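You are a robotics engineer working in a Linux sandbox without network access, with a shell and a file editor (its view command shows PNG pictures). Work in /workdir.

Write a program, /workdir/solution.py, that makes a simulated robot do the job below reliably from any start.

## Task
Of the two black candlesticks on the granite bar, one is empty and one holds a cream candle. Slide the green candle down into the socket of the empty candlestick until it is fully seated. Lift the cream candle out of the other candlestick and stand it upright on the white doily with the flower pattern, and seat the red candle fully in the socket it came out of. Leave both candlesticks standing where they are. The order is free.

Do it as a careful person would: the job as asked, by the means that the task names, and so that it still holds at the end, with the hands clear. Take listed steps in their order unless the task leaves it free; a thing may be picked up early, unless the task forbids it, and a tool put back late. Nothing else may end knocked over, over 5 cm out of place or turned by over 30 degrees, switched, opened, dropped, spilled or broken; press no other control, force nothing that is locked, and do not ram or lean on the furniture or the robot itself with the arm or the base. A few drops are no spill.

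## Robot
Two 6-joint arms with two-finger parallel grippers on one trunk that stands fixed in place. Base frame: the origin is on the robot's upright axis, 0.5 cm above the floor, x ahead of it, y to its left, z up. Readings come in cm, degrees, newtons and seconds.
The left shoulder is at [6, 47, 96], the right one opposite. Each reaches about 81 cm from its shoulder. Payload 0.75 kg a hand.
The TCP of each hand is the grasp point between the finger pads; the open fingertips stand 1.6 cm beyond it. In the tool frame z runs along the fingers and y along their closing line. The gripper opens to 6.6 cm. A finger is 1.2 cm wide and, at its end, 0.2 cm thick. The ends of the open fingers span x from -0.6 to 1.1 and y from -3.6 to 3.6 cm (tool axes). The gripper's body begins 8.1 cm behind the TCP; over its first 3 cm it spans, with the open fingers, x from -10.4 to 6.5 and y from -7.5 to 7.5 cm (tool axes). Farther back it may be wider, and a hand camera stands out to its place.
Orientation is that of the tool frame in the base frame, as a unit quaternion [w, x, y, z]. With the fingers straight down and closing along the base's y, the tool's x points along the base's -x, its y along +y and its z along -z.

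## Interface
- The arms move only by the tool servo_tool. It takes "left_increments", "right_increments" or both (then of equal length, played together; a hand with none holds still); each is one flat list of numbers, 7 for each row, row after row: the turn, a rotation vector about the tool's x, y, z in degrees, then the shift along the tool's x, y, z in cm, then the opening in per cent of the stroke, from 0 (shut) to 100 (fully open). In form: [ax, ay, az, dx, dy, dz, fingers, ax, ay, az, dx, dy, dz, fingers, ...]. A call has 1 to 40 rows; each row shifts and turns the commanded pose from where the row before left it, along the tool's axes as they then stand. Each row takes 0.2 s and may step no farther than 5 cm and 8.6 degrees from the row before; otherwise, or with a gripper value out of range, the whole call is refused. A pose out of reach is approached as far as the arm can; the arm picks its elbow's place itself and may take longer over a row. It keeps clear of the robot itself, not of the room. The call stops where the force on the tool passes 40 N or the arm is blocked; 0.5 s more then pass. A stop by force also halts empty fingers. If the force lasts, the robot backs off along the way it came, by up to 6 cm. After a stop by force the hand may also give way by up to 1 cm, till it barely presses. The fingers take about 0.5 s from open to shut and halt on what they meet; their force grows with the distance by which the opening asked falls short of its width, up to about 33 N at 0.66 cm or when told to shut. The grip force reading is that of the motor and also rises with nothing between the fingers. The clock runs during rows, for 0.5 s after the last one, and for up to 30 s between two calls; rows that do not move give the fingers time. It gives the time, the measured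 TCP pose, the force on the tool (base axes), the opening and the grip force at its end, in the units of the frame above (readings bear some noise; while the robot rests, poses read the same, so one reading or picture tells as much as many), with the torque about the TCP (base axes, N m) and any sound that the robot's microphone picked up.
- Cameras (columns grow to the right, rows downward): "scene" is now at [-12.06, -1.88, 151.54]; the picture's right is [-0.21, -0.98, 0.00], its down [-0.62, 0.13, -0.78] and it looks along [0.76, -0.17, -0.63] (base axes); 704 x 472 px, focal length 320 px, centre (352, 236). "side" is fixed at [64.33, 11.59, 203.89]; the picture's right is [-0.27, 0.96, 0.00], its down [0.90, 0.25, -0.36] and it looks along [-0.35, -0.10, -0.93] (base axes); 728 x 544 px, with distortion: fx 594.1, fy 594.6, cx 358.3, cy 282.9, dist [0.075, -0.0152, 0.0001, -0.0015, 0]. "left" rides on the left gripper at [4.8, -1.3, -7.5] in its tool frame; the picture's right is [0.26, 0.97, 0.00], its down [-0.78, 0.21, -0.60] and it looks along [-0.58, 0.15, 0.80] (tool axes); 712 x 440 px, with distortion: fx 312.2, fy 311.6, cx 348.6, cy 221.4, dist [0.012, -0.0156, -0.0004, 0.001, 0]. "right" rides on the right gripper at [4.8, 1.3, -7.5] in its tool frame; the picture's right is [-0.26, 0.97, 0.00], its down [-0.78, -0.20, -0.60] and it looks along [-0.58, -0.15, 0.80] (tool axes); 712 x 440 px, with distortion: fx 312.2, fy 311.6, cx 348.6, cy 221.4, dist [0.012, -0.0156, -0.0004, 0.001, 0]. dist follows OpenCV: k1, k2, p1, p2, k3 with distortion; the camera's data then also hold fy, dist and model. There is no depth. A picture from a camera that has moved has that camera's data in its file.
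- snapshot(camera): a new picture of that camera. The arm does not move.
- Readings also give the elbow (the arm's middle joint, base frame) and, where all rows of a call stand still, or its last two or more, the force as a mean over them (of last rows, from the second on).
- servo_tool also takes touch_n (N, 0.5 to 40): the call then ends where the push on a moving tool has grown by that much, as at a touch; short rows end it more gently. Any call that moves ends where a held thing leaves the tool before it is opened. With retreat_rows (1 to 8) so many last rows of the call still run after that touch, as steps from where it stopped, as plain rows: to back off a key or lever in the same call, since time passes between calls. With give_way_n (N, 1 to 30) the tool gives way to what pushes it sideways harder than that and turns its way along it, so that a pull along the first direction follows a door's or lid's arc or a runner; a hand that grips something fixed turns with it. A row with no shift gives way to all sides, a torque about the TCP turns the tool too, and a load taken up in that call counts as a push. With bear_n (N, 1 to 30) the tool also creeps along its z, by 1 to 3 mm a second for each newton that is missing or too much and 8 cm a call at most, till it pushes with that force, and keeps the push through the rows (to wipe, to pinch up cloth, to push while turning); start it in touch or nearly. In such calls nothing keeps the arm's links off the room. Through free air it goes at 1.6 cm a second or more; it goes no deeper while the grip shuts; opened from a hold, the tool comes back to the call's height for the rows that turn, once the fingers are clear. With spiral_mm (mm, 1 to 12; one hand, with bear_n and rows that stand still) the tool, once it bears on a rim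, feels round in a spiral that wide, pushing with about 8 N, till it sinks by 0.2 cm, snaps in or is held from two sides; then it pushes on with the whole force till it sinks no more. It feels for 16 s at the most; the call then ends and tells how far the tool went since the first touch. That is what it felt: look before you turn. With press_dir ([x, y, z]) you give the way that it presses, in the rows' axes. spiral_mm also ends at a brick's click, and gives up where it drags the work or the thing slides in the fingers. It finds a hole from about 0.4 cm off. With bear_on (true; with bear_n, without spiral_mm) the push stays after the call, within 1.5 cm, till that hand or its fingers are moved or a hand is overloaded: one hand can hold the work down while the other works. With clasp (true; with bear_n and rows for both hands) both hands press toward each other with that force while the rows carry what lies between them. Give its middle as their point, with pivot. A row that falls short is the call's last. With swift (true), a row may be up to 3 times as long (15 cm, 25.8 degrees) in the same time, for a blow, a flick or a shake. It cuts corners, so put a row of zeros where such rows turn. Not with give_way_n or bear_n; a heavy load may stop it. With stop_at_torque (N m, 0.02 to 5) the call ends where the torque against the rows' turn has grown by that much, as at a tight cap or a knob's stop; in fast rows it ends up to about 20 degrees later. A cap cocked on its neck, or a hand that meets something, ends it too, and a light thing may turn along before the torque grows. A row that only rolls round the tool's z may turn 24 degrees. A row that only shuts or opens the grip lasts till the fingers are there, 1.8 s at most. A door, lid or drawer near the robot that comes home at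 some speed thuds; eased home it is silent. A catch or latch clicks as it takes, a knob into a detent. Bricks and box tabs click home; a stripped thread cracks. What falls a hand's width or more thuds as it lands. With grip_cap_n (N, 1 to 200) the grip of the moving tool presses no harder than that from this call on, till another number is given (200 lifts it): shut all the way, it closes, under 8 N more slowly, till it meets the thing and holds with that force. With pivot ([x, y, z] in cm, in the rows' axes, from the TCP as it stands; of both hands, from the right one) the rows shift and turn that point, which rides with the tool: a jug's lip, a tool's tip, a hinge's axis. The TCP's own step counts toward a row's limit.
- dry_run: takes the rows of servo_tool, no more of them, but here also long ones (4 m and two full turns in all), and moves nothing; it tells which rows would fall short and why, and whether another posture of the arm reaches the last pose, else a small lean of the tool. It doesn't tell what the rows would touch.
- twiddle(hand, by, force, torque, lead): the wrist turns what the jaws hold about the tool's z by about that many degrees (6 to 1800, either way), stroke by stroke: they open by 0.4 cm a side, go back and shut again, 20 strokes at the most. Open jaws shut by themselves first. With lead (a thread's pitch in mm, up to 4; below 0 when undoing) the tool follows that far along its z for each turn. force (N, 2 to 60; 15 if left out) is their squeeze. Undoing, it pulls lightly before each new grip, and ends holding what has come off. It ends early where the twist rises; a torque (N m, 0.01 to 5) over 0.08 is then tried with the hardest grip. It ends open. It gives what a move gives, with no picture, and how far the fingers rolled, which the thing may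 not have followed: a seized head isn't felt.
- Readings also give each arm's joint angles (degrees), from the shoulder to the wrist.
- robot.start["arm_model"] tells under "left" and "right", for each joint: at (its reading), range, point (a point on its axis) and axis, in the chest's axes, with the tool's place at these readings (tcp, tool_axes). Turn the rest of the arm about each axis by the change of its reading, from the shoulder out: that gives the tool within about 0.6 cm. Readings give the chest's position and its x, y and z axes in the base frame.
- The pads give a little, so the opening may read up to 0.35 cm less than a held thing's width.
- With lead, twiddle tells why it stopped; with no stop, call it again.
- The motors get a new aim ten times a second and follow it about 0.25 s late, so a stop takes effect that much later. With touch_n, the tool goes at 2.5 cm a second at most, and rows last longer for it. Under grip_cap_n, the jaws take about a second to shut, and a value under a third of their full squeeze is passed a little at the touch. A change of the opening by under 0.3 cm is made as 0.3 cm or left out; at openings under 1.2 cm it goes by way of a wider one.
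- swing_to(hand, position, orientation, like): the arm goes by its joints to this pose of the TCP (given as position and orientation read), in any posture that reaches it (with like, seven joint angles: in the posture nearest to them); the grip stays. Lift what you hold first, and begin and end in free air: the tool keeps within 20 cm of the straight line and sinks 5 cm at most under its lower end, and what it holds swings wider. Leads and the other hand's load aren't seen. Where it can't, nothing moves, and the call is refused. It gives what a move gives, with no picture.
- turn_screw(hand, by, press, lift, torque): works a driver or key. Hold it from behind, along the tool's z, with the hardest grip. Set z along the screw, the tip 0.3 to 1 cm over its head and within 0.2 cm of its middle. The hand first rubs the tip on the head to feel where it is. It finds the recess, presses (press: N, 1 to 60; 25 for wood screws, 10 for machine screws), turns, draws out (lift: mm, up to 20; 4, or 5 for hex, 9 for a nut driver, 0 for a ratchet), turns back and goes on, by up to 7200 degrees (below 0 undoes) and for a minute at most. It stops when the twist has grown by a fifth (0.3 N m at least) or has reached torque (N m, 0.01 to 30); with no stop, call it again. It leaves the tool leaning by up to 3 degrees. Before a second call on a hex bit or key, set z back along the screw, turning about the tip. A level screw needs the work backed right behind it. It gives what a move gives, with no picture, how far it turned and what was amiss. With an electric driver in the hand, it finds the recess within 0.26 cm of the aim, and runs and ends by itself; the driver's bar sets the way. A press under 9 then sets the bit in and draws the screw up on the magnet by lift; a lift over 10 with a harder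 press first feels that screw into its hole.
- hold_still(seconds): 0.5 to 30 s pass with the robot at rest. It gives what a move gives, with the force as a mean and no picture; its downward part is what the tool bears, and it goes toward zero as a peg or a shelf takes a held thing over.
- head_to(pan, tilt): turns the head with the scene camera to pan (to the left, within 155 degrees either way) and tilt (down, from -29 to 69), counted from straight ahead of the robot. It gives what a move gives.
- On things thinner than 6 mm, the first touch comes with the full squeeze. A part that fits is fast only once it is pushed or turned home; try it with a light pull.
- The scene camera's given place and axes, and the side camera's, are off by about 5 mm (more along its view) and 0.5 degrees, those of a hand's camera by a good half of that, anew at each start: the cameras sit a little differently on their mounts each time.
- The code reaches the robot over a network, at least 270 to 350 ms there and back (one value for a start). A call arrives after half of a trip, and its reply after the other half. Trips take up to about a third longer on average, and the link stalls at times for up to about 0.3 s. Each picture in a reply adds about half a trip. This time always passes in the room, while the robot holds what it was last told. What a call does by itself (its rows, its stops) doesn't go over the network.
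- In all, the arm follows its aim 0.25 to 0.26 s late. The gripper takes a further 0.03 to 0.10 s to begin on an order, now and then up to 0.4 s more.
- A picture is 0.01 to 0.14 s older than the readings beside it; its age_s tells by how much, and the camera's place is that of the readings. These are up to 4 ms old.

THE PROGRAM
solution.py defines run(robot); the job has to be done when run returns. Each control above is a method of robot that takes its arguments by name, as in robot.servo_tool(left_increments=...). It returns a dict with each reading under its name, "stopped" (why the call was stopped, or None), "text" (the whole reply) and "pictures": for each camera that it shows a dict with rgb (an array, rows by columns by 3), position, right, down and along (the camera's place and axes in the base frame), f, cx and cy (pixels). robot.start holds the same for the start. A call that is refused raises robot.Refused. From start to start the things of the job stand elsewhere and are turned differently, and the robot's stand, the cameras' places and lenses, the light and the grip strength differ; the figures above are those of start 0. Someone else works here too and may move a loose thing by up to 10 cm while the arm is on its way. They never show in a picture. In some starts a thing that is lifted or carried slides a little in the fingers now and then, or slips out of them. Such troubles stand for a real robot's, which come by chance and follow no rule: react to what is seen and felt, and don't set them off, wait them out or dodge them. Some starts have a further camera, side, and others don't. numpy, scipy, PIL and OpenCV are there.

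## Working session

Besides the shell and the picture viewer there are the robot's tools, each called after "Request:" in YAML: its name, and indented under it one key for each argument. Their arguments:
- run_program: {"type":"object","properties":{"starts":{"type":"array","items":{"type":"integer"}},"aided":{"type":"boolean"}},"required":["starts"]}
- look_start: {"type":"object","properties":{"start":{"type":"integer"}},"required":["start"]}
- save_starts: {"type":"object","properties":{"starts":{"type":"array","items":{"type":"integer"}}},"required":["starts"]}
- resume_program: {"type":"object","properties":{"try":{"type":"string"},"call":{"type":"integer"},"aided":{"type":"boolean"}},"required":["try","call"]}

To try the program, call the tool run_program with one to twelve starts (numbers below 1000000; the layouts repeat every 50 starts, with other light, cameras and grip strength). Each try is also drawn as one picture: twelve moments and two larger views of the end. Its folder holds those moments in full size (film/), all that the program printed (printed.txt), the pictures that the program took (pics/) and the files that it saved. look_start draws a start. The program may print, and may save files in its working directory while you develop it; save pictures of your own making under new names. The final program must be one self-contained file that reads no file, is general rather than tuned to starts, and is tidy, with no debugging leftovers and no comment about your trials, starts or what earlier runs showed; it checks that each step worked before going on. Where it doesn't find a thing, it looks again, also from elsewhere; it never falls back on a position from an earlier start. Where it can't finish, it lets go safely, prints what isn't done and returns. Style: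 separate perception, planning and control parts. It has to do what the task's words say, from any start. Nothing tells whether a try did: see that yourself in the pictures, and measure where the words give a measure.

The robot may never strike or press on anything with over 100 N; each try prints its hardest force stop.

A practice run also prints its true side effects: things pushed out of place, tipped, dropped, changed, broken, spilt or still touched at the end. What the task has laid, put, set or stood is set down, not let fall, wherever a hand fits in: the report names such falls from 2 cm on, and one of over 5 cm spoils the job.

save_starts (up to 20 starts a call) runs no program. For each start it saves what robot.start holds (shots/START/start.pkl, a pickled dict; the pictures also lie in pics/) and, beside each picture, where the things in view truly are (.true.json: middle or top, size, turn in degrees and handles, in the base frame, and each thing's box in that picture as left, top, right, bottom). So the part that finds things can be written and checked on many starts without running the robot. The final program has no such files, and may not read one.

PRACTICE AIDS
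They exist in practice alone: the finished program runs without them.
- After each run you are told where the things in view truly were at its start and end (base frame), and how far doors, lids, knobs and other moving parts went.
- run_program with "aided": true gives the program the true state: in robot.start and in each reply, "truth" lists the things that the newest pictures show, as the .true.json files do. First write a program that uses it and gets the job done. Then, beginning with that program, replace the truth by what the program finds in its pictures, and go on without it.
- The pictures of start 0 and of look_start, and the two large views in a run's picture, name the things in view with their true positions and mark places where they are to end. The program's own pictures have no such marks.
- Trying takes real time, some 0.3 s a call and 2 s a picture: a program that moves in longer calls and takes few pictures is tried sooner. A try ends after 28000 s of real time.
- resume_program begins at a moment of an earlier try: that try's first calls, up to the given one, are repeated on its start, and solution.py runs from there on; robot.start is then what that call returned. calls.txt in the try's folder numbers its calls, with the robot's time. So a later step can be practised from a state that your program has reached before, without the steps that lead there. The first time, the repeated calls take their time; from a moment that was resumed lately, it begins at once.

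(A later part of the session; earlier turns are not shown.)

View /workdir/dev/m.png

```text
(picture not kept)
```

```bash
cd /workdir && cat src/d_control.py
```

```text
# -------------------------------------------------------------------- control

class Setback(Exception):
    """A step didn't go as planned."""


def tool_reading(reply, side):
    w, x, y, z = reply[side + "_orientation"]
    return Pose(np.array(reply[side + "_position"], float), Rotation.from_quat([x, y, z, w]).as_matrix())


class Arm:
    """Moves one hand to true poses. Each joint's command leads it by the slack that friction leaves."""

    def __init__(self, robot, world, side):
        self.robot, self.world, self.side, self.link = robot, world, side, world.links[side]
        self.command = tool_reading(robot.start, side)
        self.bias, self.ways = np.zeros(6), np.zeros(6)
        self.fingers = 100.0
        self.note(robot.start)

    @property
    def pose(self):
        return self.world.pose(self.side)

    @property
    def holding(self):
        return self.fingers == 0 and self.world.openings[self.side] > 4.0

    def note(self, reply):
        for side, link in self.world.links.items():
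            self.world.note_arm(side, link.joints(tool_reading(reply, side)), reply[side + "_grip_width"])

    def send(self, aims):
        held, steps = self.holding, in_steps([self.command, *aims], 4.5, 8.0)
        for first in range(0, len(steps) - 1, 40):
            batch = steps[first:first + 41]
            changes = [before.inverse() @ after for before, after in zip(batch, batch[1:])]
            rows = [[*np.degrees(rotation_vector(change.R)), *change.p, self.fingers] for change in changes]
            reply = self.robot.servo_tool(**{self.side + "_increments": np.ravel(rows).tolist()})
            self.note(reply)
            self.command = batch[-1]
            if reply["stopped"]:
                self.command = tool_reading(reply, self.side)
                self.bias -= self.lead(self.pose)
                raise Setback(reply["stopped"])
        if held and self.fingers == 0 and not self.holding:
            raise Setback("the candle left the fingers")

    def lead(self, pose):
        reach = np.linalg.norm((pose.p - self.link.shoulder)[:2])
        slack = np.array([0.06, 0.021 * reach, 0.38, 0.2, 0.13, 0.1])
        return self.bias + np.radians(self.ways * slack - [0, 0.021 * reach, 0, 0, 0, 0])

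    def aim(self, before, joints):
        """The command that takes the true joints from one set of angles on to another."""
        self.ways = np.where(abs(joints - before) > np.radians(0.04), np.sign(joints - before), self.ways)
        offsets = self.world.x[self.world.slots[self.side]]
        return self.link.pose(joints - offsets + self.lead(self.link.pose(joints)))

    def move(self, poses, cm=2.0):
        """Goes through poses by straight lines, cm a row, and learns from what it falls short."""
        joints = [self.link.joints(step) for step in in_steps([self.pose, *poses], cm, 2.5 * cm)]
        aims = [self.aim(before, after) for before, after in zip(joints, joints[1:])]
        self.send(aims + aims[-1:])
        self.bias += 0.7 * np.clip(joints[-1] - self.link.joints(self.pose), -0.03, 0.03)

    def nudge(self, turns, rows=1):
        """Turns the joints on from their present command, so that its errors carry over unchanged."""
        joints, lead = self.link.joints(self.pose), self.lead(self.pose)
        self.aim(joints, joints + turns)
        command = self.link.joints(self.command) + self.lead(self.pose) - lead
        self.send([self.link.pose(command + turns * min(k / rows, 1)) for k in range(1, rows + 2)])

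    def trim(self, point, shift):
        """Shifts a point of the tool a little on the level, by the joints that have little friction."""
        joints, easy = self.link.joints(self.pose), np.eye(6)[[0, 3, 4]]
        levers = [(self.link.pose(joints + 1e-3 * turn).apply(point) - self.pose.apply(point)) / 1e-3 for turn in easy]
        rows = np.vstack([np.transpose(levers) * [[1], [1], [0.2]], 2.0 * np.eye(3)])
        self.nudge(np.linalg.lstsq(rows, np.r_[shift * [1, 1, 0.2], 0, 0, 0], rcond=None)[0] @ easy)

    def sink(self, cm):
        self.nudge(self.link.joints(self.pose.shifted(-cm * UP)) - self.link.joints(self.pose), 1 + int(cm / 0.25))

    def bring(self, place, within):
        """Brings the tool slowly to a place without turning it, and corrects what is left."""
        for _ in range(7):
            shift = place - self.pose.p
            if abs(shift[2]) > 0.3 or np.linalg.norm(shift[:2]) > 0.5:
                self.move([self.pose.shifted(shift)], 0.6)
            elif np.linalg.norm(shift[:2]) > within:
                self.trim(np.zeros(3), shift)
            else:
                return
        if np.linalg.norm(place - self.pose.p) > 0.7:
            raise Setback("the hand doesn't get to its place")

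    def touch_down(self, most):
        """Sinks in short steps until the hand stops following, then takes the push off again."""
        start = self.pose.p[2]
        for depth in np.arange(0.4, most + 0.4, 0.4):
            eased = self.command
            self.sink(0.4)
            if self.pose.p[2] > start - depth + 0.3:
                self.send([eased])
                return
        raise Setback("nothing bears the candle")

    def grip(self, shut):
        self.fingers = 0.0 if shut else 100.0
        self.send([self.command] * 3)


class Job:
    """Carries out the steps and checks each of them."""
    SLANTS = np.radians([46, 46, 38, 46, 54, 46, 34, 50, 42, 46])

    def __init__(self, robot):
        self.robot = robot
        self.world = World({side: Linkage(side, robot.start) for side in SIDES})
        self.arms = {side: Arm(robot, self.world, side) for side in SIDES}
        self.room_cameras = [camera for camera in ("scene", "side") if camera in robot.start["pictures"]]
        self.targets = {}

    def shoot(self, *cameras):
        return [self.world.shot(camera, self.robot.snapshot(camera=camera)["pictures"][camera]) for camera in cameras]

    def look(self, *cameras, need=()):
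        """Updates the world from new pictures, which have to show the things named in need."""
        seen = self.world.track(self.shoot(*cameras), need)
        for name in need:
            if name not in seen:
                if self.world.parent(name) not in SIDES:
                    self.world.lose(name)
                raise Setback(f"{name}: not seen where it should be")
        return seen

    def survey(self, names):
        """Finds those of the named things that are missing, from more and more viewpoints."""
        world = self.world
        if world.missing(names):
            world.survey(self.shoot(*self.room_cameras))
        for k in range(3):
            for arm in self.arms.values():
                if world.missing(names) and not arm.holding:
                    self.make_way(arm.side)
                    self.attempt(self.travel, arm, vantages(arm.link)[k])
                    shots = self.shoot(arm.side, *self.room_cameras)
                    world.track(shots)
                    world.survey(shots)

    def travel(self, arm, end, short=0.0):
        """Goes by a clear way toward a pose, and halts short of it by that many cm."""
        risk, poses = Router(self.world, arm.side).route(arm.pose, end)
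        if risk > TOO_RISKY:
            raise Setback(f"no clear way for the {arm.side} hand")
        if short:
            poses = list(takewhile(lambda pose: np.linalg.norm(pose.p - end.p) > short, in_steps(poses, 1.9, 4.9)))
        arm.move(poses)

    def make_way(self, side=None):
        """Parks the hands, but for one side's."""
        for arm in self.arms.values():
            if arm.side != side and np.linalg.norm(arm.pose.p - vantages(arm.link)[0].p) > 16:
                self.travel(arm, vantages(arm.link)[0])

    def pick(self, colour, plan):
        world, arm = self.world, self.arms[plan.side]

        def grasp(back):
            pose = world.pose(colour)
            turn = turn_between(plan.source.R[:, 2], pose.R[:, 2])
            if np.linalg.norm(pose.p - plan.source.p) > 2.0 or np.linalg.norm(turn) > np.radians(25):
                raise Setback(f"the {colour} candle isn't as planned for")
            R = rotation(turn) @ plan.take
            point = grip_point(pose, R)
            return Pose(point + needed_rise(world, world.parent(colour), point, R) * UP - back * R[:, 2], R)

        if np.linalg.norm(arm.pose.p - grasp(STAND_OFF).p) > 21:
            self.travel(arm, grasp(STAND_OFF), short=10)
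            self.look(arm.side, "scene")
        self.travel(arm, grasp(STAND_OFF))
        self.look(arm.side, need=[colour])
        arm.move([grasp(4.5)], 1.0)
        self.look(arm.side, need=[colour])
        arm.bring(grasp(4.0).p, 0.2)
        arm.bring(grasp(-0.2).p, 0.3)
        self.look(arm.side)
        arm.bring(grasp(-0.2).p, 0.2)
        arm.grip(True)
        if not 4.0 < world.openings[arm.side] < 6.0:
            arm.grip(False)
            raise Setback(f"the fingers missed the {colour} candle")
        from_bar = world.parent(colour) == "bar"
        world.hold(colour, arm.side)
        start, width = arm.pose, world.openings[arm.side]
        for height in (0.7, 2.0, LIFT):
            arm.move([start.shifted(height * UP)], 0.5)
        is_firm = colour in self.look(arm.side) and abs(world.openings[arm.side] - width) < 0.3
        if from_bar and not is_firm:
            arm.touch_down(LIFT + 1)
            arm.grip(False)
            raise Setback(f"the {colour} candle is slipping")

    def goal(self, plan):
        if plan.support not in STICKS:
            return plan.goal.p
        seat = self.world.pose(plan.support).apply(SEAT_H * UP)
        if np.linalg.norm(seat - plan.goal.p) > 2.0:
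            raise Setback("the candlestick isn't where it was")
        return seat

    def offset(self, colour, plan):
        return self.world.pose(colour).p - self.goal(plan)

    def poise(self, colour, plan):
        """Sets the candle straight, just over its goal, and names what the hand's camera sees from there."""
        arm = self.arms[plan.side]
        arm.move([carrying_pose(self.world, colour, plan, self.goal(plan) + 3.0 * UP)], 0.5)
        arm.sink(max(self.offset(colour, plan)[2] - 2.3, 0.3))
        return self.look(arm.side, need=[colour])

    def carry(self, colour, plan):
        """Brings the candle over its goal, and tells whether it is seen in the fingers."""
        self.travel(self.arms[plan.side], carrying_pose(self.world, colour, plan, self.goal(plan) + LIFT * UP))
        return colour in self.look(plan.side, "scene")

    def line_up(self, colour, plan):
        """Centres the candle over the socket while it sinks to just above the rim. Tells whether it is there."""
        arm = self.arms[plan.side]
        for _ in range(10):
            offset = self.offset(colour, plan)
            if np.linalg.norm(offset[:2]) > 0.7 or offset[2] < RIM_H - SEAT_H:
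                break
            if np.linalg.norm(offset[:2]) > 0.11:
                arm.trim(self.world.relative(arm.side, colour).p, -offset * [1, 1, 0])
            elif offset[2] > 2.1:
                arm.sink(offset[2] - 1.8)
            else:
                self.look(arm.side, need=[colour])
                if np.linalg.norm(self.offset(colour, plan)[:2]) < 0.16:
                    break
        return np.linalg.norm(self.offset(colour, plan)[:2]) < 0.25

    def seat(self, colour, plan):
        """Lines the candle up with the socket and slides it down to the bottom."""
        world, arm, stick = self.world, self.arms[plan.side], plan.support
        if not (bearing(plan.put)[1] > SHALLOW and self.carry(colour, plan) and stick in self.poise(colour, plan)):
            self.travel(arm, Router(world, arm.side).safest(socket_viewpoints(self.goal(plan), plan.put)))
            self.look(arm.side, *self.room_cameras, need=[colour, stick])
            self.carry(colour, plan)
            self.poise(colour, plan)
        for _ in range(3):
            if self.line_up(colour, plan):
                arm.sink(max(self.offset(colour, plan)[2] - 0.7, 0.1))
                arm.touch_down(2.0)
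                self.look(arm.side)
                if is_seated(world, colour, stick):
                    return
            self.poise(colour, plan)
        raise Setback(f"the {colour} candle catches on the socket's rim")

    def put(self, colour, plan):
        world, arm = self.world, self.arms[plan.side]
        if plan.support in STICKS:
            self.seat(colour, plan)
        else:
            if self.carry(colour, plan):
                self.poise(colour, plan)
                arm.sink(max(self.offset(colour, plan)[2] - 0.9, 0.1))
            arm.touch_down(self.offset(colour, plan)[2] + 2.0)
        arm.grip(False)
        world.rest(colour, plan.support, world.pose(colour).apply(MIDDLE), 0.5, plan.goal.R[:, 2])
        arm.move([arm.pose.shifted(-STAND_OFF * arm.pose.R[:, 2])], 0.8)
        self.look(arm.side, need=[colour])

    def transfer(self, colour, plan):
        self.make_way(plan.side)
        if self.world.parent(colour) != plan.side:
            self.pick(colour, plan)
        self.put(colour, plan)

    def attempt(self, step, *arguments):
        """Runs a step and tells whether it worked."""
        try:
            step(*arguments)
            return True
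        except (Setback, self.robot.Refused) as setback:
            print("Setback:", setback)
            return False

    def recover(self):
        """Opens fingers that are shut on nothing, and looks for what they have lost."""
        for arm in self.arms.values():
            colour = self.world.load(arm.side)
            if colour and not arm.holding:
                self.world.lose(colour)
            if not arm.holding and (colour or arm.fingers == 0):
                arm.grip(False)
                self.travel(arm, vantages(arm.link)[0])
                shots = self.shoot(arm.side, *self.room_cameras)
                self.world.track(shots)
                self.world.survey(shots)

    def is_done(self, colour):
        if self.world.missing((colour, self.targets[colour])) or colour in self.world.fallen:
            return False
        if self.targets[colour] == "doily":
            return self.world.parent(colour) == "bar" and stands_on_doily(self.world, colour)
        return self.world.parent(colour) == self.targets[colour] and is_seated(self.world, colour, self.targets[colour])

    def place(self, colour):
        """Brings a candle to its target. If that keeps failing, sets it down on the bar."""
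        world, target = self.world, self.targets[colour]
        needed = (colour, *STICKS, "doily")
        for slant in self.SLANTS:
            self.attempt(self.survey, needed)
            if self.is_done(colour) or world.missing(needed) or world.load(target) not in (None, colour):
                break
            plan, was_held = plan_transfer(world, colour, target, slant), world.parent(colour) in SIDES
            if plan.cost > TOO_RISKY:
                print(f"For now there is no safe way to handle the {colour} candle.")
                break
            if not self.attempt(self.transfer, colour, plan):
                self.attempt(self.recover)
                if was_held:
                    self.set_aside(colour)
        self.set_aside(colour)

    def set_aside(self, colour):
        for slant in self.SLANTS[:3]:
            if self.world.parent(colour) in SIDES:
                if not self.attempt(self.transfer, colour, plan_transfer(self.world, colour, "bar", slant)):
                    self.attempt(self.recover)

    def inspect(self):
        """Takes the hands away and looks over the result."""
        self.make_way()
        shots = self.shoot(*SIDES, *self.room_cameras)
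        self.world.find_bar_and_doily(shots)
        seen = self.world.track(shots)
        for colour in CANDLES:
            if colour in self.world and colour not in seen and self.world.tint_share(shots, colour) < 0.5:
                self.world.lose(colour)

    def run(self):
        world = self.world
        self.attempt(self.survey, world.missing())
        if world.missing(("cream", *STICKS, "doily")):
            print("Nothing is done. Not found:", ", ".join(world.missing()))
            return
        full = world.parent("cream")
        self.targets = {"green": STICKS[1 - STICKS.index(full)], "cream": "doily", "red": full}
        for _ in range(3):
            for colour in CANDLES:
                self.place(colour)
            if self.attempt(self.inspect) and all(map(self.is_done, CANDLES)):
                print("Done: the green and red candles are seated and the cream one stands on the doily.")
                return
        undone = [f"the {colour} candle isn't in its place" for colour in CANDLES if not self.is_done(colour)]
        print("Not done:", "; ".join(undone) or "the hands aren't back at rest")


def run(robot):
    Job(robot).run()
```

Request:
run_program:
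  starts: [7301,18402,29553,40604,51755,62806,73957,85008,96159,107210,218361,329412]

```text
start 7301: the program ran to its end; ended at 75 s after 29 calls; force stops 0; side effects: none; picture: runs/023_start7301/film.png
truly, at the start (base frame, cm): votive candle middle [49.5, 58.1, 90.6], turned 124.0 degrees; candlestick socket top [51.3, 75.1, 113.0], turned 4.0 degrees; votive candle middle [44.5, 48.4, 115.8], turned -39.0 degrees; lace doily middle [71.2, 42.2, 87.9], its own corners [[46.7, 41.8, 87.9], [78.0, 20.0, 88.0], [94.7, 42.3, 87.9], [63.4, 64.1, 87.9]], 100% lying open; votive candle middle [56.8, 39.7, 90.7], turned -39.0 degrees; candlestick socket top [44.5, 48.4, 113.0], turned -39.0 degrees; calendar magnet middle [44.5, -37.3, 119.1], turned -129.0 degrees; souvenir magnet middle [44.0, -37.8, 128.5], turned -129.0 degrees; candlestick middle [44.5, 48.4, 101.2], turned -39.0 degrees; round magnet middle [50.5, -29.5, 119.2], turned -129.0 degrees; round magnet middle [50.0, -30.2, 125.2], turned -129.0 degrees; wooden lid middle [46.9, -63.4, 97.8], turned -39.0 degrees; palm magnet middle [50.8, -29.5, 133.6], turned -129.0 degrees; round magnet middle [53.9, -25.3, 124.3], turned -129.0 degrees; salt crock middle [46.9, -63.4, 92.6], turned -39.0 degrees; village magnet middle [45.6, -35.9, 144.6], turned -129.0 degrees
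truly, at the end (base frame, cm): votive candle middle [49.5, 58.1, 90.6], turned 124.0 degrees; candlestick socket top [51.3, 75.1, 113.0], turned 4.0 degrees; votive candle middle [44.5, 48.4, 115.8], turned -39.0 degrees; lace doily middle [71.2, 42.2, 87.9], its own corners [[46.7, 41.8, 87.9], [78.0, 20.0, 88.0], [94.7, 42.3, 87.9], [63.4, 64.1, 87.9]], 100% lying open; votive candle middle [56.8, 39.7, 90.7], turned -39.0 degrees; candlestick socket top [44.5, 48.4, 113.0], turned -39.0 degrees; souvenir magnet middle [44.0, -37.8, 128.5], turned -129.0 degrees; calendar magnet middle [44.5, -37.3, 119.1], turned -129.0 degrees; round magnet middle [50.0, -30.2, 125.2], turned -129.0 degrees; round magnet middle [50.5, -29.5, 119.2], turned -129.0 degrees; village magnet middle [45.6, -35.9, 144.6], turned -129.0 degrees; palm magnet middle [50.8, -29.5, 133.6], turned -129.0 degrees; round magnet middle [53.9, -25.3, 124.3], turned -129.0 degrees; candlestick middle [44.5, 48.4, 101.2], turned -39.0 degrees; village magnet middle [45.5, -36.0, 153.8], turned -129.0 degrees; flower magnet middle [52.3, -27.7, 148.8], turned -129.0 degrees
Setback: no clear way for the right hand
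Nothing is done. Not found: second candlestick, green

start 18402: the program ran to its end; ended at 214 s after 109 calls; force stops 0; side effects: none; picture: runs/023_start18402/film.png
truly, at the start (base frame, cm): votive candle middle [45.2, 6.6, 88.9], turned 50.0 degrees; candlestick socket top [57.9, 16.3, 111.3], turned 109.0 degrees; votive candle middle [43.9, -8.9, 114.1], turned -41.0 degrees; lace doily middle [70.3, -16.1, 86.2], its own corners [[45.8, -15.6, 86.2], [76.2, -38.6, 86.3], [93.8, -17.0, 86.2], [63.4, 6.1, 86.2]], 100% lying open; votive candle middle [55.8, -18.0, 89.0], turned -41.0 degrees; candlestick socket top [43.9, -8.9, 111.3], turned -41.0 degrees; round magnet middle [60.3, -71.4, 121.4], turned -131.0 degrees; souvenir magnet middle [65.0, -66.4, 116.9], turned -131.0 degrees; village magnet middle [65.7, -65.6, 126.5], turned -131.0 degrees; round magnet middle [60.3, -71.5, 132.0], turned -131.0 degrees; flower magnet middle [55.2, -77.6, 131.0], turned -131.0 degrees; village magnet middle [71.0, -59.6, 121.7], turned -131.0 degrees; round magnet middle [46.8, -86.9, 117.5], turned -131.0 degrees; village magnet middle [65.0, -66.4, 133.6], turned -131.0 degrees; candlestick middle [43.9, -8.9, 99.4], turned -41.0 degrees; round magnet middle [46.2, -87.6, 123.4], turned -131.0 degrees
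truly, at the end (base frame, cm): votive candle middle [57.8, 16.4, 114.1], turned 38.0 degrees; candlestick socket top [57.9, 16.3, 111.3], turned 109.0 degrees; votive candle middle [72.2, -21.4, 89.0], turned -59.0 degrees; lace doily middle [70.3, -16.1, 86.2], its own corners [[45.8, -15.6, 86.2], [76.2, -38.6, 86.3], [93.8, -17.0, 86.2], [63.4, 6.1, 86.2]], 100% lying open; votive candle middle [43.8, -9.0, 114.1], turned -53.0 degrees; candlestick socket top [43.9, -8.9, 111.3], turned -41.0 degrees; candlestick middle [43.9, -8.9, 99.5], turned -41.0 degrees
Done: the green and red candles are seated and the cream one stands on the doily.

start 29553: the program ran to its end; ended at 243 s after 123 calls; force stops 0; side effects: none; picture: runs/023_start29553/film.png
truly, at the start (base frame, cm): votive candle middle [45.9, 9.4, 89.1], turned 113.0 degrees; candlestick socket top [56.1, 19.1, 111.5], turned -126.0 degrees; votive candle middle [35.4, 4.6, 114.3], turned -149.0 degrees; lace doily middle [65.8, -9.7, 86.4], its own corners [[41.4, -7.1, 86.4], [69.8, -32.6, 86.5], [89.2, -12.5, 86.4], [60.8, 13.0, 86.4]], 100% lying open; votive candle middle [51.2, -10.4, 89.2], turned -46.0 degrees; candlestick socket top [35.4, 4.6, 111.5], turned -149.0 degrees; flower magnet middle [45.6, -69.7, 116.4], turned -136.0 degrees; souvenir magnet middle [56.3, -59.4, 117.1], turned -136.0 degrees; village magnet middle [57.1, -58.6, 126.7], turned -136.0 degrees; village magnet middle [62.9, -53.0, 121.9], turned -136.0 degrees; village magnet middle [61.8, -53.9, 131.1], turned -136.0 degrees; freezer door middle [47.7, -71.9, 138.1], turned to 0.0 degrees (shut 0.0, open 110.0); village magnet middle [63.3, -52.4, 137.7], turned -136.0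 degrees; candlestick middle [56.1, 19.1, 99.7], turned -126.0 degrees
truly, at the end (base frame, cm): votive candle middle [56.0, 19.1, 114.3], turned 147.0 degrees; candlestick socket top [56.1, 19.1, 111.5], turned -126.0 degrees; votive candle middle [68.4, -13.4, 89.2], turned -163.0 degrees; lace doily middle [65.9, -9.7, 86.4], its own corners [[41.7, -7.6, 86.4], [69.8, -32.6, 86.5], [89.2, -12.5, 86.4], [60.7, 12.9, 86.4]], 100% lying open; votive candle middle [35.4, 4.5, 114.3], turned -48.0 degrees; candlestick socket top [35.4, 4.6, 111.5], turned -149.0 degrees; village magnet middle [57.1, -58.6, 126.7], turned -136.0 degrees; souvenir magnet middle [56.3, -59.4, 117.1], turned -136.0 degrees; village magnet middle [61.8, -53.9, 131.1], turned -136.0 degrees; village magnet middle [62.9, -53.0, 121.9], turned -136.0 degrees; flower magnet middle [55.8, -59.7, 144.1], turned -136.0 degrees; village magnet middle [63.3, -52.4, 137.7], turned -136.0 degrees; freezer door middle [47.7, -71.9, 138.1], turned to 0.0 degrees (shut 0.0, open 110.0); flower magnet middle [61.5, -54.3, 145.4], turned -136.0 degrees; candlestick middle [35.4, 4.6, 99.7], turned -149.0 degrees; candlestick middle [56.1, 19.1, 99.7], turned -126.0 degrees
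truly, parts that move: freezer door turns from 0 (shut) to 110 (open) degrees: 0 at the start, 0 to 0 on the way, 0 at the end
Setback: stopped in row 6 (right hand): the held thing left the tool; the commanded pose is now the measured one
Done: the green and red candles are seated and the cream one stands on the doily.

start 40604: the program ran to its end; ended at 243 s after 127 calls; force stops 0; side effects: none; picture: runs/023_start40604/film.png
truly, at the start (base frame, cm): votive candle middle [34.4, 0.7, 90.3], turned -140.0 degrees; candlestick socket top [48.4, 4.9, 112.7], turned -93.0 degrees; votive candle middle [35.8, -9.7, 115.5], turned 31.0 degrees; lace doily middle [64.2, -21.3, 87.6], its own corners [[40.1, -16.5, 87.6], [66.0, -44.5, 87.7], [87.2, -26.3, 87.6], [61.3, 1.7, 87.6]], 100% lying open; votive candle middle [49.6, -20.6, 90.4], turned -51.0 degrees; candlestick socket top [35.8, -9.7, 112.7], turned 31.0 degrees; village magnet middle [57.2, -64.2, 123.1], turned -141.0 degrees; village magnet middle [56.0, -65.0, 132.3], turned -141.0 degrees; village magnet middle [57.7, -63.6, 138.9], turned -141.0 degrees; candlestick middle [35.8, -9.7, 100.9], turned 31.0 degrees; freezer door middle [40.3, -81.6, 139.3], turned to 0.0 degrees (shut 0.0, open 110.0); lid middle [72.8, -45.7, 121.4], turned -91.0 degrees; water bottle middle [72.8, -45.7, 104.7], turned -91.0 degrees
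truly, at the end (base frame, cm): votive candle middle [48.4, 4.9, 115.5], turned -157.0 degrees; candlestick socket top [48.4, 4.9, 112.7], turned -93.0 degrees; votive candle middle [64.7, -21.2, 90.4], turned 13.0 degrees; lace doily middle [64.2, -21.3, 87.6], its own corners [[40.1, -16.5, 87.6], [66.0, -44.5, 87.7], [87.1, -26.3, 87.6], [61.3, 1.7, 87.6]], 100% lying open; votive candle middle [35.7, -9.8, 115.5], turned -48.0 degrees; candlestick socket top [35.8, -9.7, 112.7], turned 31.0 degrees; souvenir magnet middle [50.1, -69.9, 118.3], turned -141.0 degrees; village magnet middle [56.0, -65.0, 132.3], turned -141.0 degrees; village magnet middle [57.2, -64.2, 123.1], turned -141.0 degrees; candlestick middle [35.8, -9.7, 100.9], turned 31.0 degrees; village magnet middle [57.7, -63.6, 138.9], turned -141.0 degrees; flower magnet middle [38.5, -79.2, 117.6], turned -141.0 degrees
truly, parts that move: freezer door turns from 0 (shut) to 110 (open) degrees: 0 at the start, 0 to 0 on the way, 0 at the end
Setback: the green candle isn't as planned for
Done: the green and red candles are seated and the cream one stands on the doily.

start 51755: the program ran to its end; ended at 199 s after 105 calls; force stops 0; side effects: none; picture: runs/023_start51755/film.png
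truly, at the start (base frame, cm): votive candle middle [33.7, -1.4, 89.9], turned -145.0 degrees; candlestick socket top [47.3, 10.7, 112.3], turned 126.0 degrees; votive candle middle [41.4, -7.3, 115.1], turned -39.0 degrees; lace doily middle [68.1, -13.3, 87.2], its own corners [[43.6, -13.8, 87.2], [75.0, -35.5, 87.3], [91.6, -13.1, 87.2], [60.2, 8.5, 87.2]], 100% lying open; votive candle middle [53.8, -15.8, 89.9], turned -39.0 degrees; candlestick socket top [41.4, -7.3, 112.3], turned -39.0 degrees; souvenir magnet middle [65.0, -63.8, 117.9], turned -129.0 degrees; village magnet middle [65.7, -63.0, 127.5], turned -129.0 degrees; village magnet middle [70.7, -56.7, 122.7], turned -129.0 degrees; village magnet middle [65.1, -63.7, 134.6], turned -129.0 degrees; candlestick middle [47.3, 10.7, 100.4], turned 126.0 degrees; village magnet middle [69.8, -57.7, 131.9], turned -129.0 degrees; candlestick middle [41.4, -7.3, 100.4], turned -39.0 degrees
truly, at the end (base frame, cm): votive candle middle [47.2, 10.7, 115.1], turned -152.0 degrees; candlestick socket top [47.3, 10.7, 112.3], turned 126.0 degrees; votive candle middle [70.8, -17.0, 89.9], turned -56.0 degrees; lace doily middle [68.1, -13.3, 87.2], its own corners [[43.6, -13.8, 87.2], [75.0, -35.5, 87.3], [91.6, -13.1, 87.2], [60.2, 8.5, 87.2]], 100% lying open; votive candle middle [41.3, -7.2, 115.1], turned -51.0 degrees; candlestick socket top [41.4, -7.3, 112.3], turned -39.0 degrees; candlestick middle [41.4, -7.3, 100.4], turned -39.0 degrees; candlestick middle [47.3, 10.7, 100.4], turned 126.0 degrees
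Done: the green and red candles are seated and the cream one stands on the doily.

start 62806: the program ran to its end; ended at 234 s after 119 calls; force stops 0; side effects: none; picture: runs/023_start62806/film.png
truly, at the start (base frame, cm): votive candle middle [45.8, 15.5, 89.2], turned -144.0 degrees; candlestick socket top [55.0, 8.8, 111.6], turned -49.0 degrees; votive candle middle [34.4, 2.9, 114.4], turned -32.0 degrees; lace doily middle [67.4, -13.0, 86.5], its own corners [[43.2, -9.2, 86.5], [70.2, -36.1, 86.6], [90.5, -17.0, 86.5], [63.5, 9.9, 86.5]], 100% lying open; votive candle middle [52.8, -13.0, 89.3], turned -49.0 degrees; candlestick socket top [34.4, 2.9, 111.6], turned -32.0 degrees; flower magnet middle [44.2, -71.9, 116.5], turned -139.0 degrees; souvenir magnet middle [55.4, -62.2, 117.2], turned -139.0 degrees; round magnet middle [38.5, -76.6, 122.9], turned -139.0 degrees; village magnet middle [56.2, -61.5, 126.8], turned -139.0 degrees; round magnet middle [50.0, -66.6, 132.3], turned -139.0 degrees; flower magnet middle [44.1, -72.0, 131.3], turned -139.0 degrees; round magnet middle [34.6, -80.1, 117.8], turned -139.0 degrees; village magnet middle [62.2, -56.2, 122.0], turned -139.0 degrees; village magnet middle [55.4, -62.1, 133.9], turned -139.0 degrees; round magnet middle [33.9, -80.6, 123.7], turned -139.0 degrees
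truly, at the end (base frame, cm): votive candle middle [54.9, 8.9, 114.4], turned -114.0 degrees; candlestick socket top [55.0, 8.8, 111.6], turned -49.0 degrees; votive candle middle [68.3, -16.3, 89.3], turned -45.0 degrees; lace doily middle [67.4, -13.0, 86.5], its own corners [[43.2, -9.2, 86.5], [70.2, -36.1, 86.6], [90.5, -17.0, 86.5], [63.5, 9.9, 86.5]], 100% lying open; votive candle middle [34.3, 2.7, 114.4], turned 9.0 degrees; candlestick socket top [34.4, 2.9, 111.6], turned -32.0 degrees; village magnet middle [56.2, -61.5, 126.8], turned -139.0 degrees; village magnet middle [55.4, -62.1, 133.9], turned -139.0 degrees; souvenir magnet middle [55.4, -62.2, 117.2], turned -139.0 degrees; flower magnet middle [44.4, -71.8, 122.3], turned -139.0 degrees; flower magnet middle [44.1, -72.0, 131.3], turned -139.0 degrees; village magnet middle [61.1, -57.0, 131.2], turned -139.0 degrees; flower magnet middle [44.2, -71.9, 116.5], turned -139.0 degrees; village magnet middle [62.2, -56.2, 122.0], turned -139.0 degrees; village magnet middle [44.0, -72.0, 140.0], turned -139.0 degrees; round magnet middle [38.5, -76.6, 122.9], turned -139.0 degrees
Done: the green and red candles are seated and the cream one stands on the doily.

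start 73957: the program ran to its end; ended at 208 s after 110 calls; force stops 0; side effects: none; picture: runs/023_start73957/film.png
truly, at the start (base frame, cm): votive candle middle [29.0, 7.1, 90.2], turned 92.0 degrees; candlestick socket top [56.1, 19.2, 112.6], turned -90.0 degrees; votive candle middle [37.5, -1.8, 115.4], turned 51.0 degrees; lace doily middle [65.6, -12.2, 87.5], its own corners [[41.2, -9.2, 87.5], [69.3, -35.1, 87.6], [88.9, -15.3, 87.5], [60.9, 10.6, 87.5]], 100% lying open; votive candle middle [51.0, -12.6, 90.3], turned -47.0 degrees; candlestick socket top [37.5, -1.8, 112.6], turned 51.0 degrees; flower magnet middle [44.5, -71.9, 117.5], turned -137.0 degrees; souvenir magnet middle [55.4, -61.7, 118.3], turned -137.0 degrees; village magnet middle [56.1, -61.0, 127.8], turned -137.0 degrees; round magnet middle [50.1, -66.3, 133.4], turned -137.0 degrees; flower magnet middle [44.5, -71.9, 132.3], turned -137.0 degrees; village magnet middle [62.0, -55.5, 123.0], turned -137.0 degrees; village magnet middle [55.4, -61.7, 134.9], turned -137.0 degrees; village magnet middle [60.9, -56.3, 132.2], turned -137.0 degrees; village magnet middle [44.4, -72.0, 141.0], turned -137.0 degrees; freezer door middle [46.5, -74.1, 139.2], turned to 0.0 degrees (shut 0.0, open 110.0)
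truly, at the end (base frame, cm): votive candle middle [56.2, 19.2, 115.4], turned 99.0 degrees; candlestick socket top [56.1, 19.2, 112.6], turned -90.0 degrees; votive candle middle [69.1, -15.1, 90.3], turned 40.0 degrees; lace doily middle [65.6, -12.2, 87.5], its own corners [[41.2, -9.2, 87.5], [69.3, -35.1, 87.6], [88.9, -15.3, 87.5], [60.9, 10.6, 87.5]], 100% lying open; votive candle middle [37.6, -1.9, 115.4], turned -45.0 degrees; candlestick socket top [37.5, -1.8, 112.6], turned 51.0 degrees; village magnet middle [56.1, -61.0, 127.8], turned -137.0 degrees; souvenir magnet middle [55.4, -61.7, 118.3], turned -137.0 degrees; village magnet middle [55.4, -61.7, 134.9], turned -137.0 degrees; flower magnet middle [44.7, -71.7, 123.4], turned -137.0 degrees; flower magnet middle [44.5, -71.9, 132.3], turned -137.0 degrees; village magnet middle [60.9, -56.3, 132.2], turned -137.0 degrees; flower magnet middle [44.5, -71.9, 117.5], turned -137.0 degrees; village magnet middle [62.0, -55.5, 123.0], turned -137.0 degrees; village magnet middle [62.5, -54.8, 138.8], turned -137.0 degrees; village magnet middle [51.1, -65.7, 145.1], turned -137.0 degrees
truly, parts that move: freezer door turns from 0 (shut) to 110 (open) degrees: 0 at the start, 0 to 0 on the way, 0 at the end
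Done: the green and red candles are seated and the cream one stands on the doily.

start 85008: the program ran to its end; ended at 204 s after 104 calls; force stops 0; side effects: none; picture: runs/023_start85008/film.png
truly, at the start (base frame, cm): votive candle middle [33.5, 5.3, 89.4], turned -146.0 degrees; candlestick socket top [48.1, 5.4, 111.8], turned -16.0 degrees; votive candle middle [39.1, -9.8, 114.6], turned -42.0 degrees; lace doily middle [65.4, -17.5, 86.7], its own corners [[40.9, -16.5, 86.7], [70.9, -40.1, 86.8], [88.8, -18.7, 86.7], [58.8, 4.8, 86.7]], 100% lying open; votive candle middle [50.9, -19.1, 89.5], turned -42.0 degrees; candlestick socket top [39.1, -9.8, 111.8], turned -42.0 degrees; souvenir magnet middle [59.2, -67.7, 117.4], turned -132.0 degrees; flower magnet middle [49.3, -78.7, 116.7], turned -132.0 degrees; village magnet middle [59.9, -66.9, 127.0], turned -132.0 degrees; village magnet middle [65.3, -60.9, 122.2], turned -132.0 degrees; round magnet middle [54.4, -72.7, 132.6], turned -132.0 degrees; village magnet middle [59.3, -67.6, 134.1], turned -132.0 degrees; village magnet middle [64.3, -61.8, 131.4], turned -132.0 degrees; candlestick middle [39.1, -9.8, 100.0], turned -42.0 degrees; village magnet middle [65.7, -60.3, 138.0], turned -132.0 degrees
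truly, at the end (base frame, cm): votive candle middle [48.0, 5.5, 114.6], turned -110.0 degrees; candlestick socket top [48.1, 5.4, 111.8], turned -16.0 degrees; votive candle middle [65.9, -17.5, 89.5], turned -48.0 degrees; lace doily middle [65.4, -17.5, 86.7], its own corners [[40.9, -16.5, 86.7], [70.9, -40.1, 86.8], [88.8, -18.7, 86.7], [58.8, 4.8, 86.7]], 100% lying open; votive candle middle [39.2, -10.0, 114.6], turned -49.0 degrees; candlestick socket top [39.1, -9.8, 111.8], turned -42.0 degrees; candlestick middle [39.1, -9.8, 100.0], turned -42.0 degrees; village magnet middle [59.9, -66.9, 127.0], turned -132.0 degrees; village magnet middle [59.3, -67.6, 134.1], turned -132.0 degrees
Done: the green and red candles are seated and the cream one stands on the doily.

start 96159: the program ran to its end; ended at 193 s after 101 calls; force stops 0; side effects: none; picture: runs/023_start96159/film.png
truly, at the start (base frame, cm): votive candle middle [43.6, 13.8, 90.1], turned -128.0 degrees; candlestick socket top [49.1, 5.8, 112.5], turned 45.0 degrees; votive candle middle [41.3, -6.6, 115.3], turned -51.0 degrees; lace doily middle [66.1, -18.4, 87.4], its own corners [[42.1, -13.5, 87.4], [67.9, -41.6, 87.5], [89.1, -23.4, 87.4], [63.2, 4.6, 87.4]], 100% lying open; votive candle middle [51.5, -17.7, 90.2], turned -51.0 degrees; candlestick socket top [41.3, -6.6, 112.5], turned -51.0 degrees; souvenir magnet middle [51.9, -67.0, 118.1], turned -141.0 degrees; flower magnet middle [40.3, -76.2, 117.4], turned -141.0 degrees; flower magnet middle [40.5, -76.1, 123.2], turned -141.0 degrees; village magnet middle [52.8, -66.3, 127.7], turned -141.0 degrees; village magnet middle [59.1, -61.3, 122.9], turned -141.0 degrees; round magnet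 middle [46.4, -71.2, 133.3], turned -141.0 degrees; round magnet middle [34.5, -80.6, 123.8], turned -141.0 degrees; flower magnet middle [40.3, -76.3, 132.2], turned -141.0 degrees; village magnet middle [52.0, -66.9, 134.8], turned -141.0 degrees; village magnet middle [57.9, -62.0, 132.1], turned -141.0 degrees
truly, at the end (base frame, cm): votive candle middle [49.0, 5.9, 115.3], turned -104.0 degrees; candlestick socket top [49.1, 5.8, 112.5], turned 45.0 degrees; votive candle middle [68.6, -17.0, 90.2], turned -62.0 degrees; lace doily middle [66.1, -18.4, 87.4], its own corners [[42.1, -13.5, 87.4], [67.9, -41.6, 87.5], [89.1, -23.4, 87.4], [63.2, 4.6, 87.4]], 100% lying open; votive candle middle [41.3, -6.8, 115.3], turned -57.0 degrees; candlestick socket top [41.3, -6.6, 112.5], turned -51.0 degrees; village magnet middle [52.8, -66.3, 127.7], turned -141.0 degrees; round magnet middle [46.4, -71.1, 122.6], turned -141.0 degrees; round magnet middle [46.4, -71.2, 133.3], turned -141.0 degrees; souvenir magnet middle [51.9, -67.0, 118.1], turned -141.0 degrees; village magnet middle [52.0, -66.9, 134.8], turned -141.0 degrees; village magnet middle [57.9, -62.0, 132.1], turned -141.0 degrees; village magnet middle [59.1, -61.3, 122.9], turned -141.0 degrees; flower magnet middle [40.5, -76.1, 123.2], turned -141.0 degrees; flower magnet middle [40.3, -76.3, 132.2], turned -141.0 degrees; flower magnet middle [40.3, -76.2, 117.4], turned -141.0 degrees
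Done: the green and red candles are seated and the cream one stands on the doily.

start 107210: the program ran to its end; ended at 248 s after 132 calls; force stops 0; side effects: none; picture: runs/023_start107210/film.png
truly, at the start (base frame, cm): votive candle middle [28.1, 6.9, 90.5], turned 122.0 degrees; candlestick socket top [43.2, 18.8, 112.9], turned 118.0 degrees; votive candle middle [31.7, -7.8, 115.7], turned -96.0 degrees; lace doily middle [63.5, -13.9, 87.8], its own corners [[39.0, -14.0, 87.8], [70.0, -36.3, 87.9], [87.0, -14.2, 87.8], [56.0, 8.1, 87.8]], 100% lying open; votive candle middle [49.1, -16.2, 90.6], turned -40.0 degrees; candlestick socket top [31.7, -7.8, 112.9], turned -96.0 degrees; souvenir magnet middle [59.4, -64.3, 118.6], turned -130.0 degrees; flower magnet middle [49.9, -75.7, 117.8], turned -130.0 degrees; candlestick middle [43.2, 18.8, 101.1], turned 118.0 degrees; village magnet middle [60.1, -63.5, 128.1], turned -130.0 degrees; village magnet middle [65.2, -57.3, 123.3], turned -130.0 degrees; round magnet middle [54.8, -69.6, 133.7], turned -130.0 degrees; flower magnet middle [49.8, -75.8, 132.6], turned -130.0 degrees; village magnet middle [59.5, -64.3, 135.2], turned -130.0 degrees; village magnet middle [64.2, -58.3, 132.5], turned -130.0 degrees; candlestick middle [31.7, -7.8, 101.1], turned -96.0 degrees
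truly, at the end (base frame, cm): votive candle middle [43.2, 18.9, 115.7], turned 159.0 degrees; candlestick socket top [43.2, 18.8, 112.9], turned 118.0 degrees; votive candle middle [66.7, -15.5, 90.6], turned -121.0 degrees; lace doily middle [63.5, -13.9, 87.8], its own corners [[39.0, -14.0, 87.8], [70.0, -36.3, 87.9], [87.0, -14.2, 87.8], [56.0, 8.1, 87.8]], 100% lying open; votive candle middle [31.5, -7.8, 115.7], turned -34.0 degrees; candlestick socket top [31.7, -7.7, 112.9], turned -97.0 degrees; candlestick middle [43.2, 18.8, 101.1], turned 118.0 degrees; candlestick middle [31.7, -7.7, 101.1], turned -97.0 degrees; village magnet middle [60.1, -63.5, 128.1], turned -130.0 degrees; souvenir magnet middle [59.4, -64.3, 118.6], turned -130.0 degrees; village magnet middle [59.5, -64.3, 135.2], turned -130.0 degrees; round magnet middle [54.8, -69.6, 133.7], turned -130.0 degrees; village magnet middle [65.2, -57.3, 123.3], turned -130.0 degrees; village magnet middle [64.2, -58.3, 132.5], turned -130.0 degrees; flower magnet middle [50.1, -75.5, 123.7], turned -130.0 degrees; flower magnet middle [49.8, -75.8, 132.6], turned -130.0 degrees
Setback: stopped in row 5 (right hand): the held thing left the tool; the commanded pose is now the measured one
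Setback: the green candle isn't as planned for
Done: the green and red candles are seated and the cream one stands on the doily.

start 218361: the program ran to its end; ended at 259 s after 128 calls; force stops 0; side effects: none; picture: runs/023_start218361/film.png
truly, at the start (base frame, cm): votive candle middle [36.5, 4.8, 89.5], turned -6.0 degrees; candlestick socket top [49.5, 9.4, 111.9], turned -24.0 degrees; votive candle middle [36.1, -8.5, 114.7], turned -36.0 degrees; lace doily middle [69.3, -16.2, 86.8], its own corners [[44.8, -15.1, 86.8], [74.7, -38.8, 86.9], [92.8, -17.6, 86.8], [62.9, 6.1, 86.8]], 100% lying open; votive candle middle [54.8, -17.8, 89.6], turned -43.0 degrees; candlestick socket top [36.1, -8.5, 111.9], turned -36.0 degrees; round magnet middle [58.1, -71.3, 122.0], turned -133.0 degrees; flower magnet middle [52.8, -77.3, 116.8], turned -133.0 degrees; souvenir magnet middle [62.8, -66.4, 117.6], turned -133.0 degrees; village magnet middle [63.6, -65.6, 127.1], turned -133.0 degrees; round magnet middle [58.0, -71.4, 132.7], turned -133.0 degrees; village magnet middle [69.0, -59.7, 122.3], turned -133.0 degrees; village magnet middle [62.9, -66.3, 134.2], turned -133.0 degrees; candlestick middle [36.1, -8.5, 100.1], turned -36.0 degrees; village magnet middle [68.0, -60.6, 131.5], turned -133.0 degrees
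truly, at the end (base frame, cm): votive candle middle [49.5, 9.5, 114.7], turned -18.0 degrees; candlestick socket top [49.5, 9.4, 111.9], turned -24.0 degrees; votive candle middle [67.0, -19.9, 89.6], turned 180.0 degrees; lace doily middle [69.3, -16.2, 86.8], its own corners [[44.8, -15.1, 86.8], [74.7, -38.8, 86.9], [92.8, -17.6, 86.8], [62.9, 6.1, 86.8]], 100% lying open; votive candle middle [36.0, -8.5, 114.7], turned -37.0 degrees; candlestick socket top [36.1, -8.5, 111.9], turned -35.0 degrees; candlestick middle [36.1, -8.5, 100.1], turned -35.0 degrees
Setback: stopped in row 6 (right hand): the held thing left the tool; the commanded pose is now the measured one
Done: the green and red candles are seated and the cream one stands on the doily.

start 329412: the program ran to its end; ended at 209 s after 111 calls; force stops 0; side effects: none; picture: runs/023_start329412/film.png
truly, at the start (base frame, cm): votive candle middle [38.7, 3.7, 88.7], turned -40.0 degrees; candlestick socket top [46.8, 10.5, 111.1], turned -32.0 degrees; votive candle middle [36.7, -8.3, 113.9], turned 46.0 degrees; lace doily middle [67.0, -17.0, 86.0], its own corners [[42.6, -15.6, 86.1], [72.2, -39.7, 86.1], [90.5, -18.7, 86.1], [60.9, 5.4, 86.1]], 100% lying open; votive candle middle [52.5, -18.4, 88.8], turned -43.0 degrees; candlestick socket top [36.7, -8.3, 111.1], turned 46.0 degrees; village magnet middle [66.2, -60.5, 121.5], turned -133.0 degrees; candlestick middle [36.7, -8.3, 99.3], turned 46.0 degrees; candlestick middle [46.8, 10.5, 99.3], turned -32.0 degrees
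truly, at the end (base frame, cm): votive candle middle [46.8, 10.5, 113.9], turned -51.0 degrees; candlestick socket top [46.8, 10.5, 111.1], turned -32.0 degrees; votive candle middle [70.3, -20.5, 88.8], turned 28.0 degrees; lace doily middle [67.0, -17.0, 86.0], its own corners [[42.6, -15.6, 86.1], [72.2, -39.7, 86.1], [90.5, -18.7, 86.1], [60.9, 5.4, 86.1]], 100% lying open; votive candle middle [36.6, -8.4, 113.9], turned -43.0 degrees; candlestick socket top [36.7, -8.3, 111.1], turned 46.0 degrees; candlestick middle [36.7, -8.3, 99.3], turned 46.0 degrees; candlestick middle [46.8, 10.5, 99.3], turned -32.0 degrees
Setback: the green candle isn't as planned for
Done: the green and red candles are seated and the cream one stands on the doily.
```

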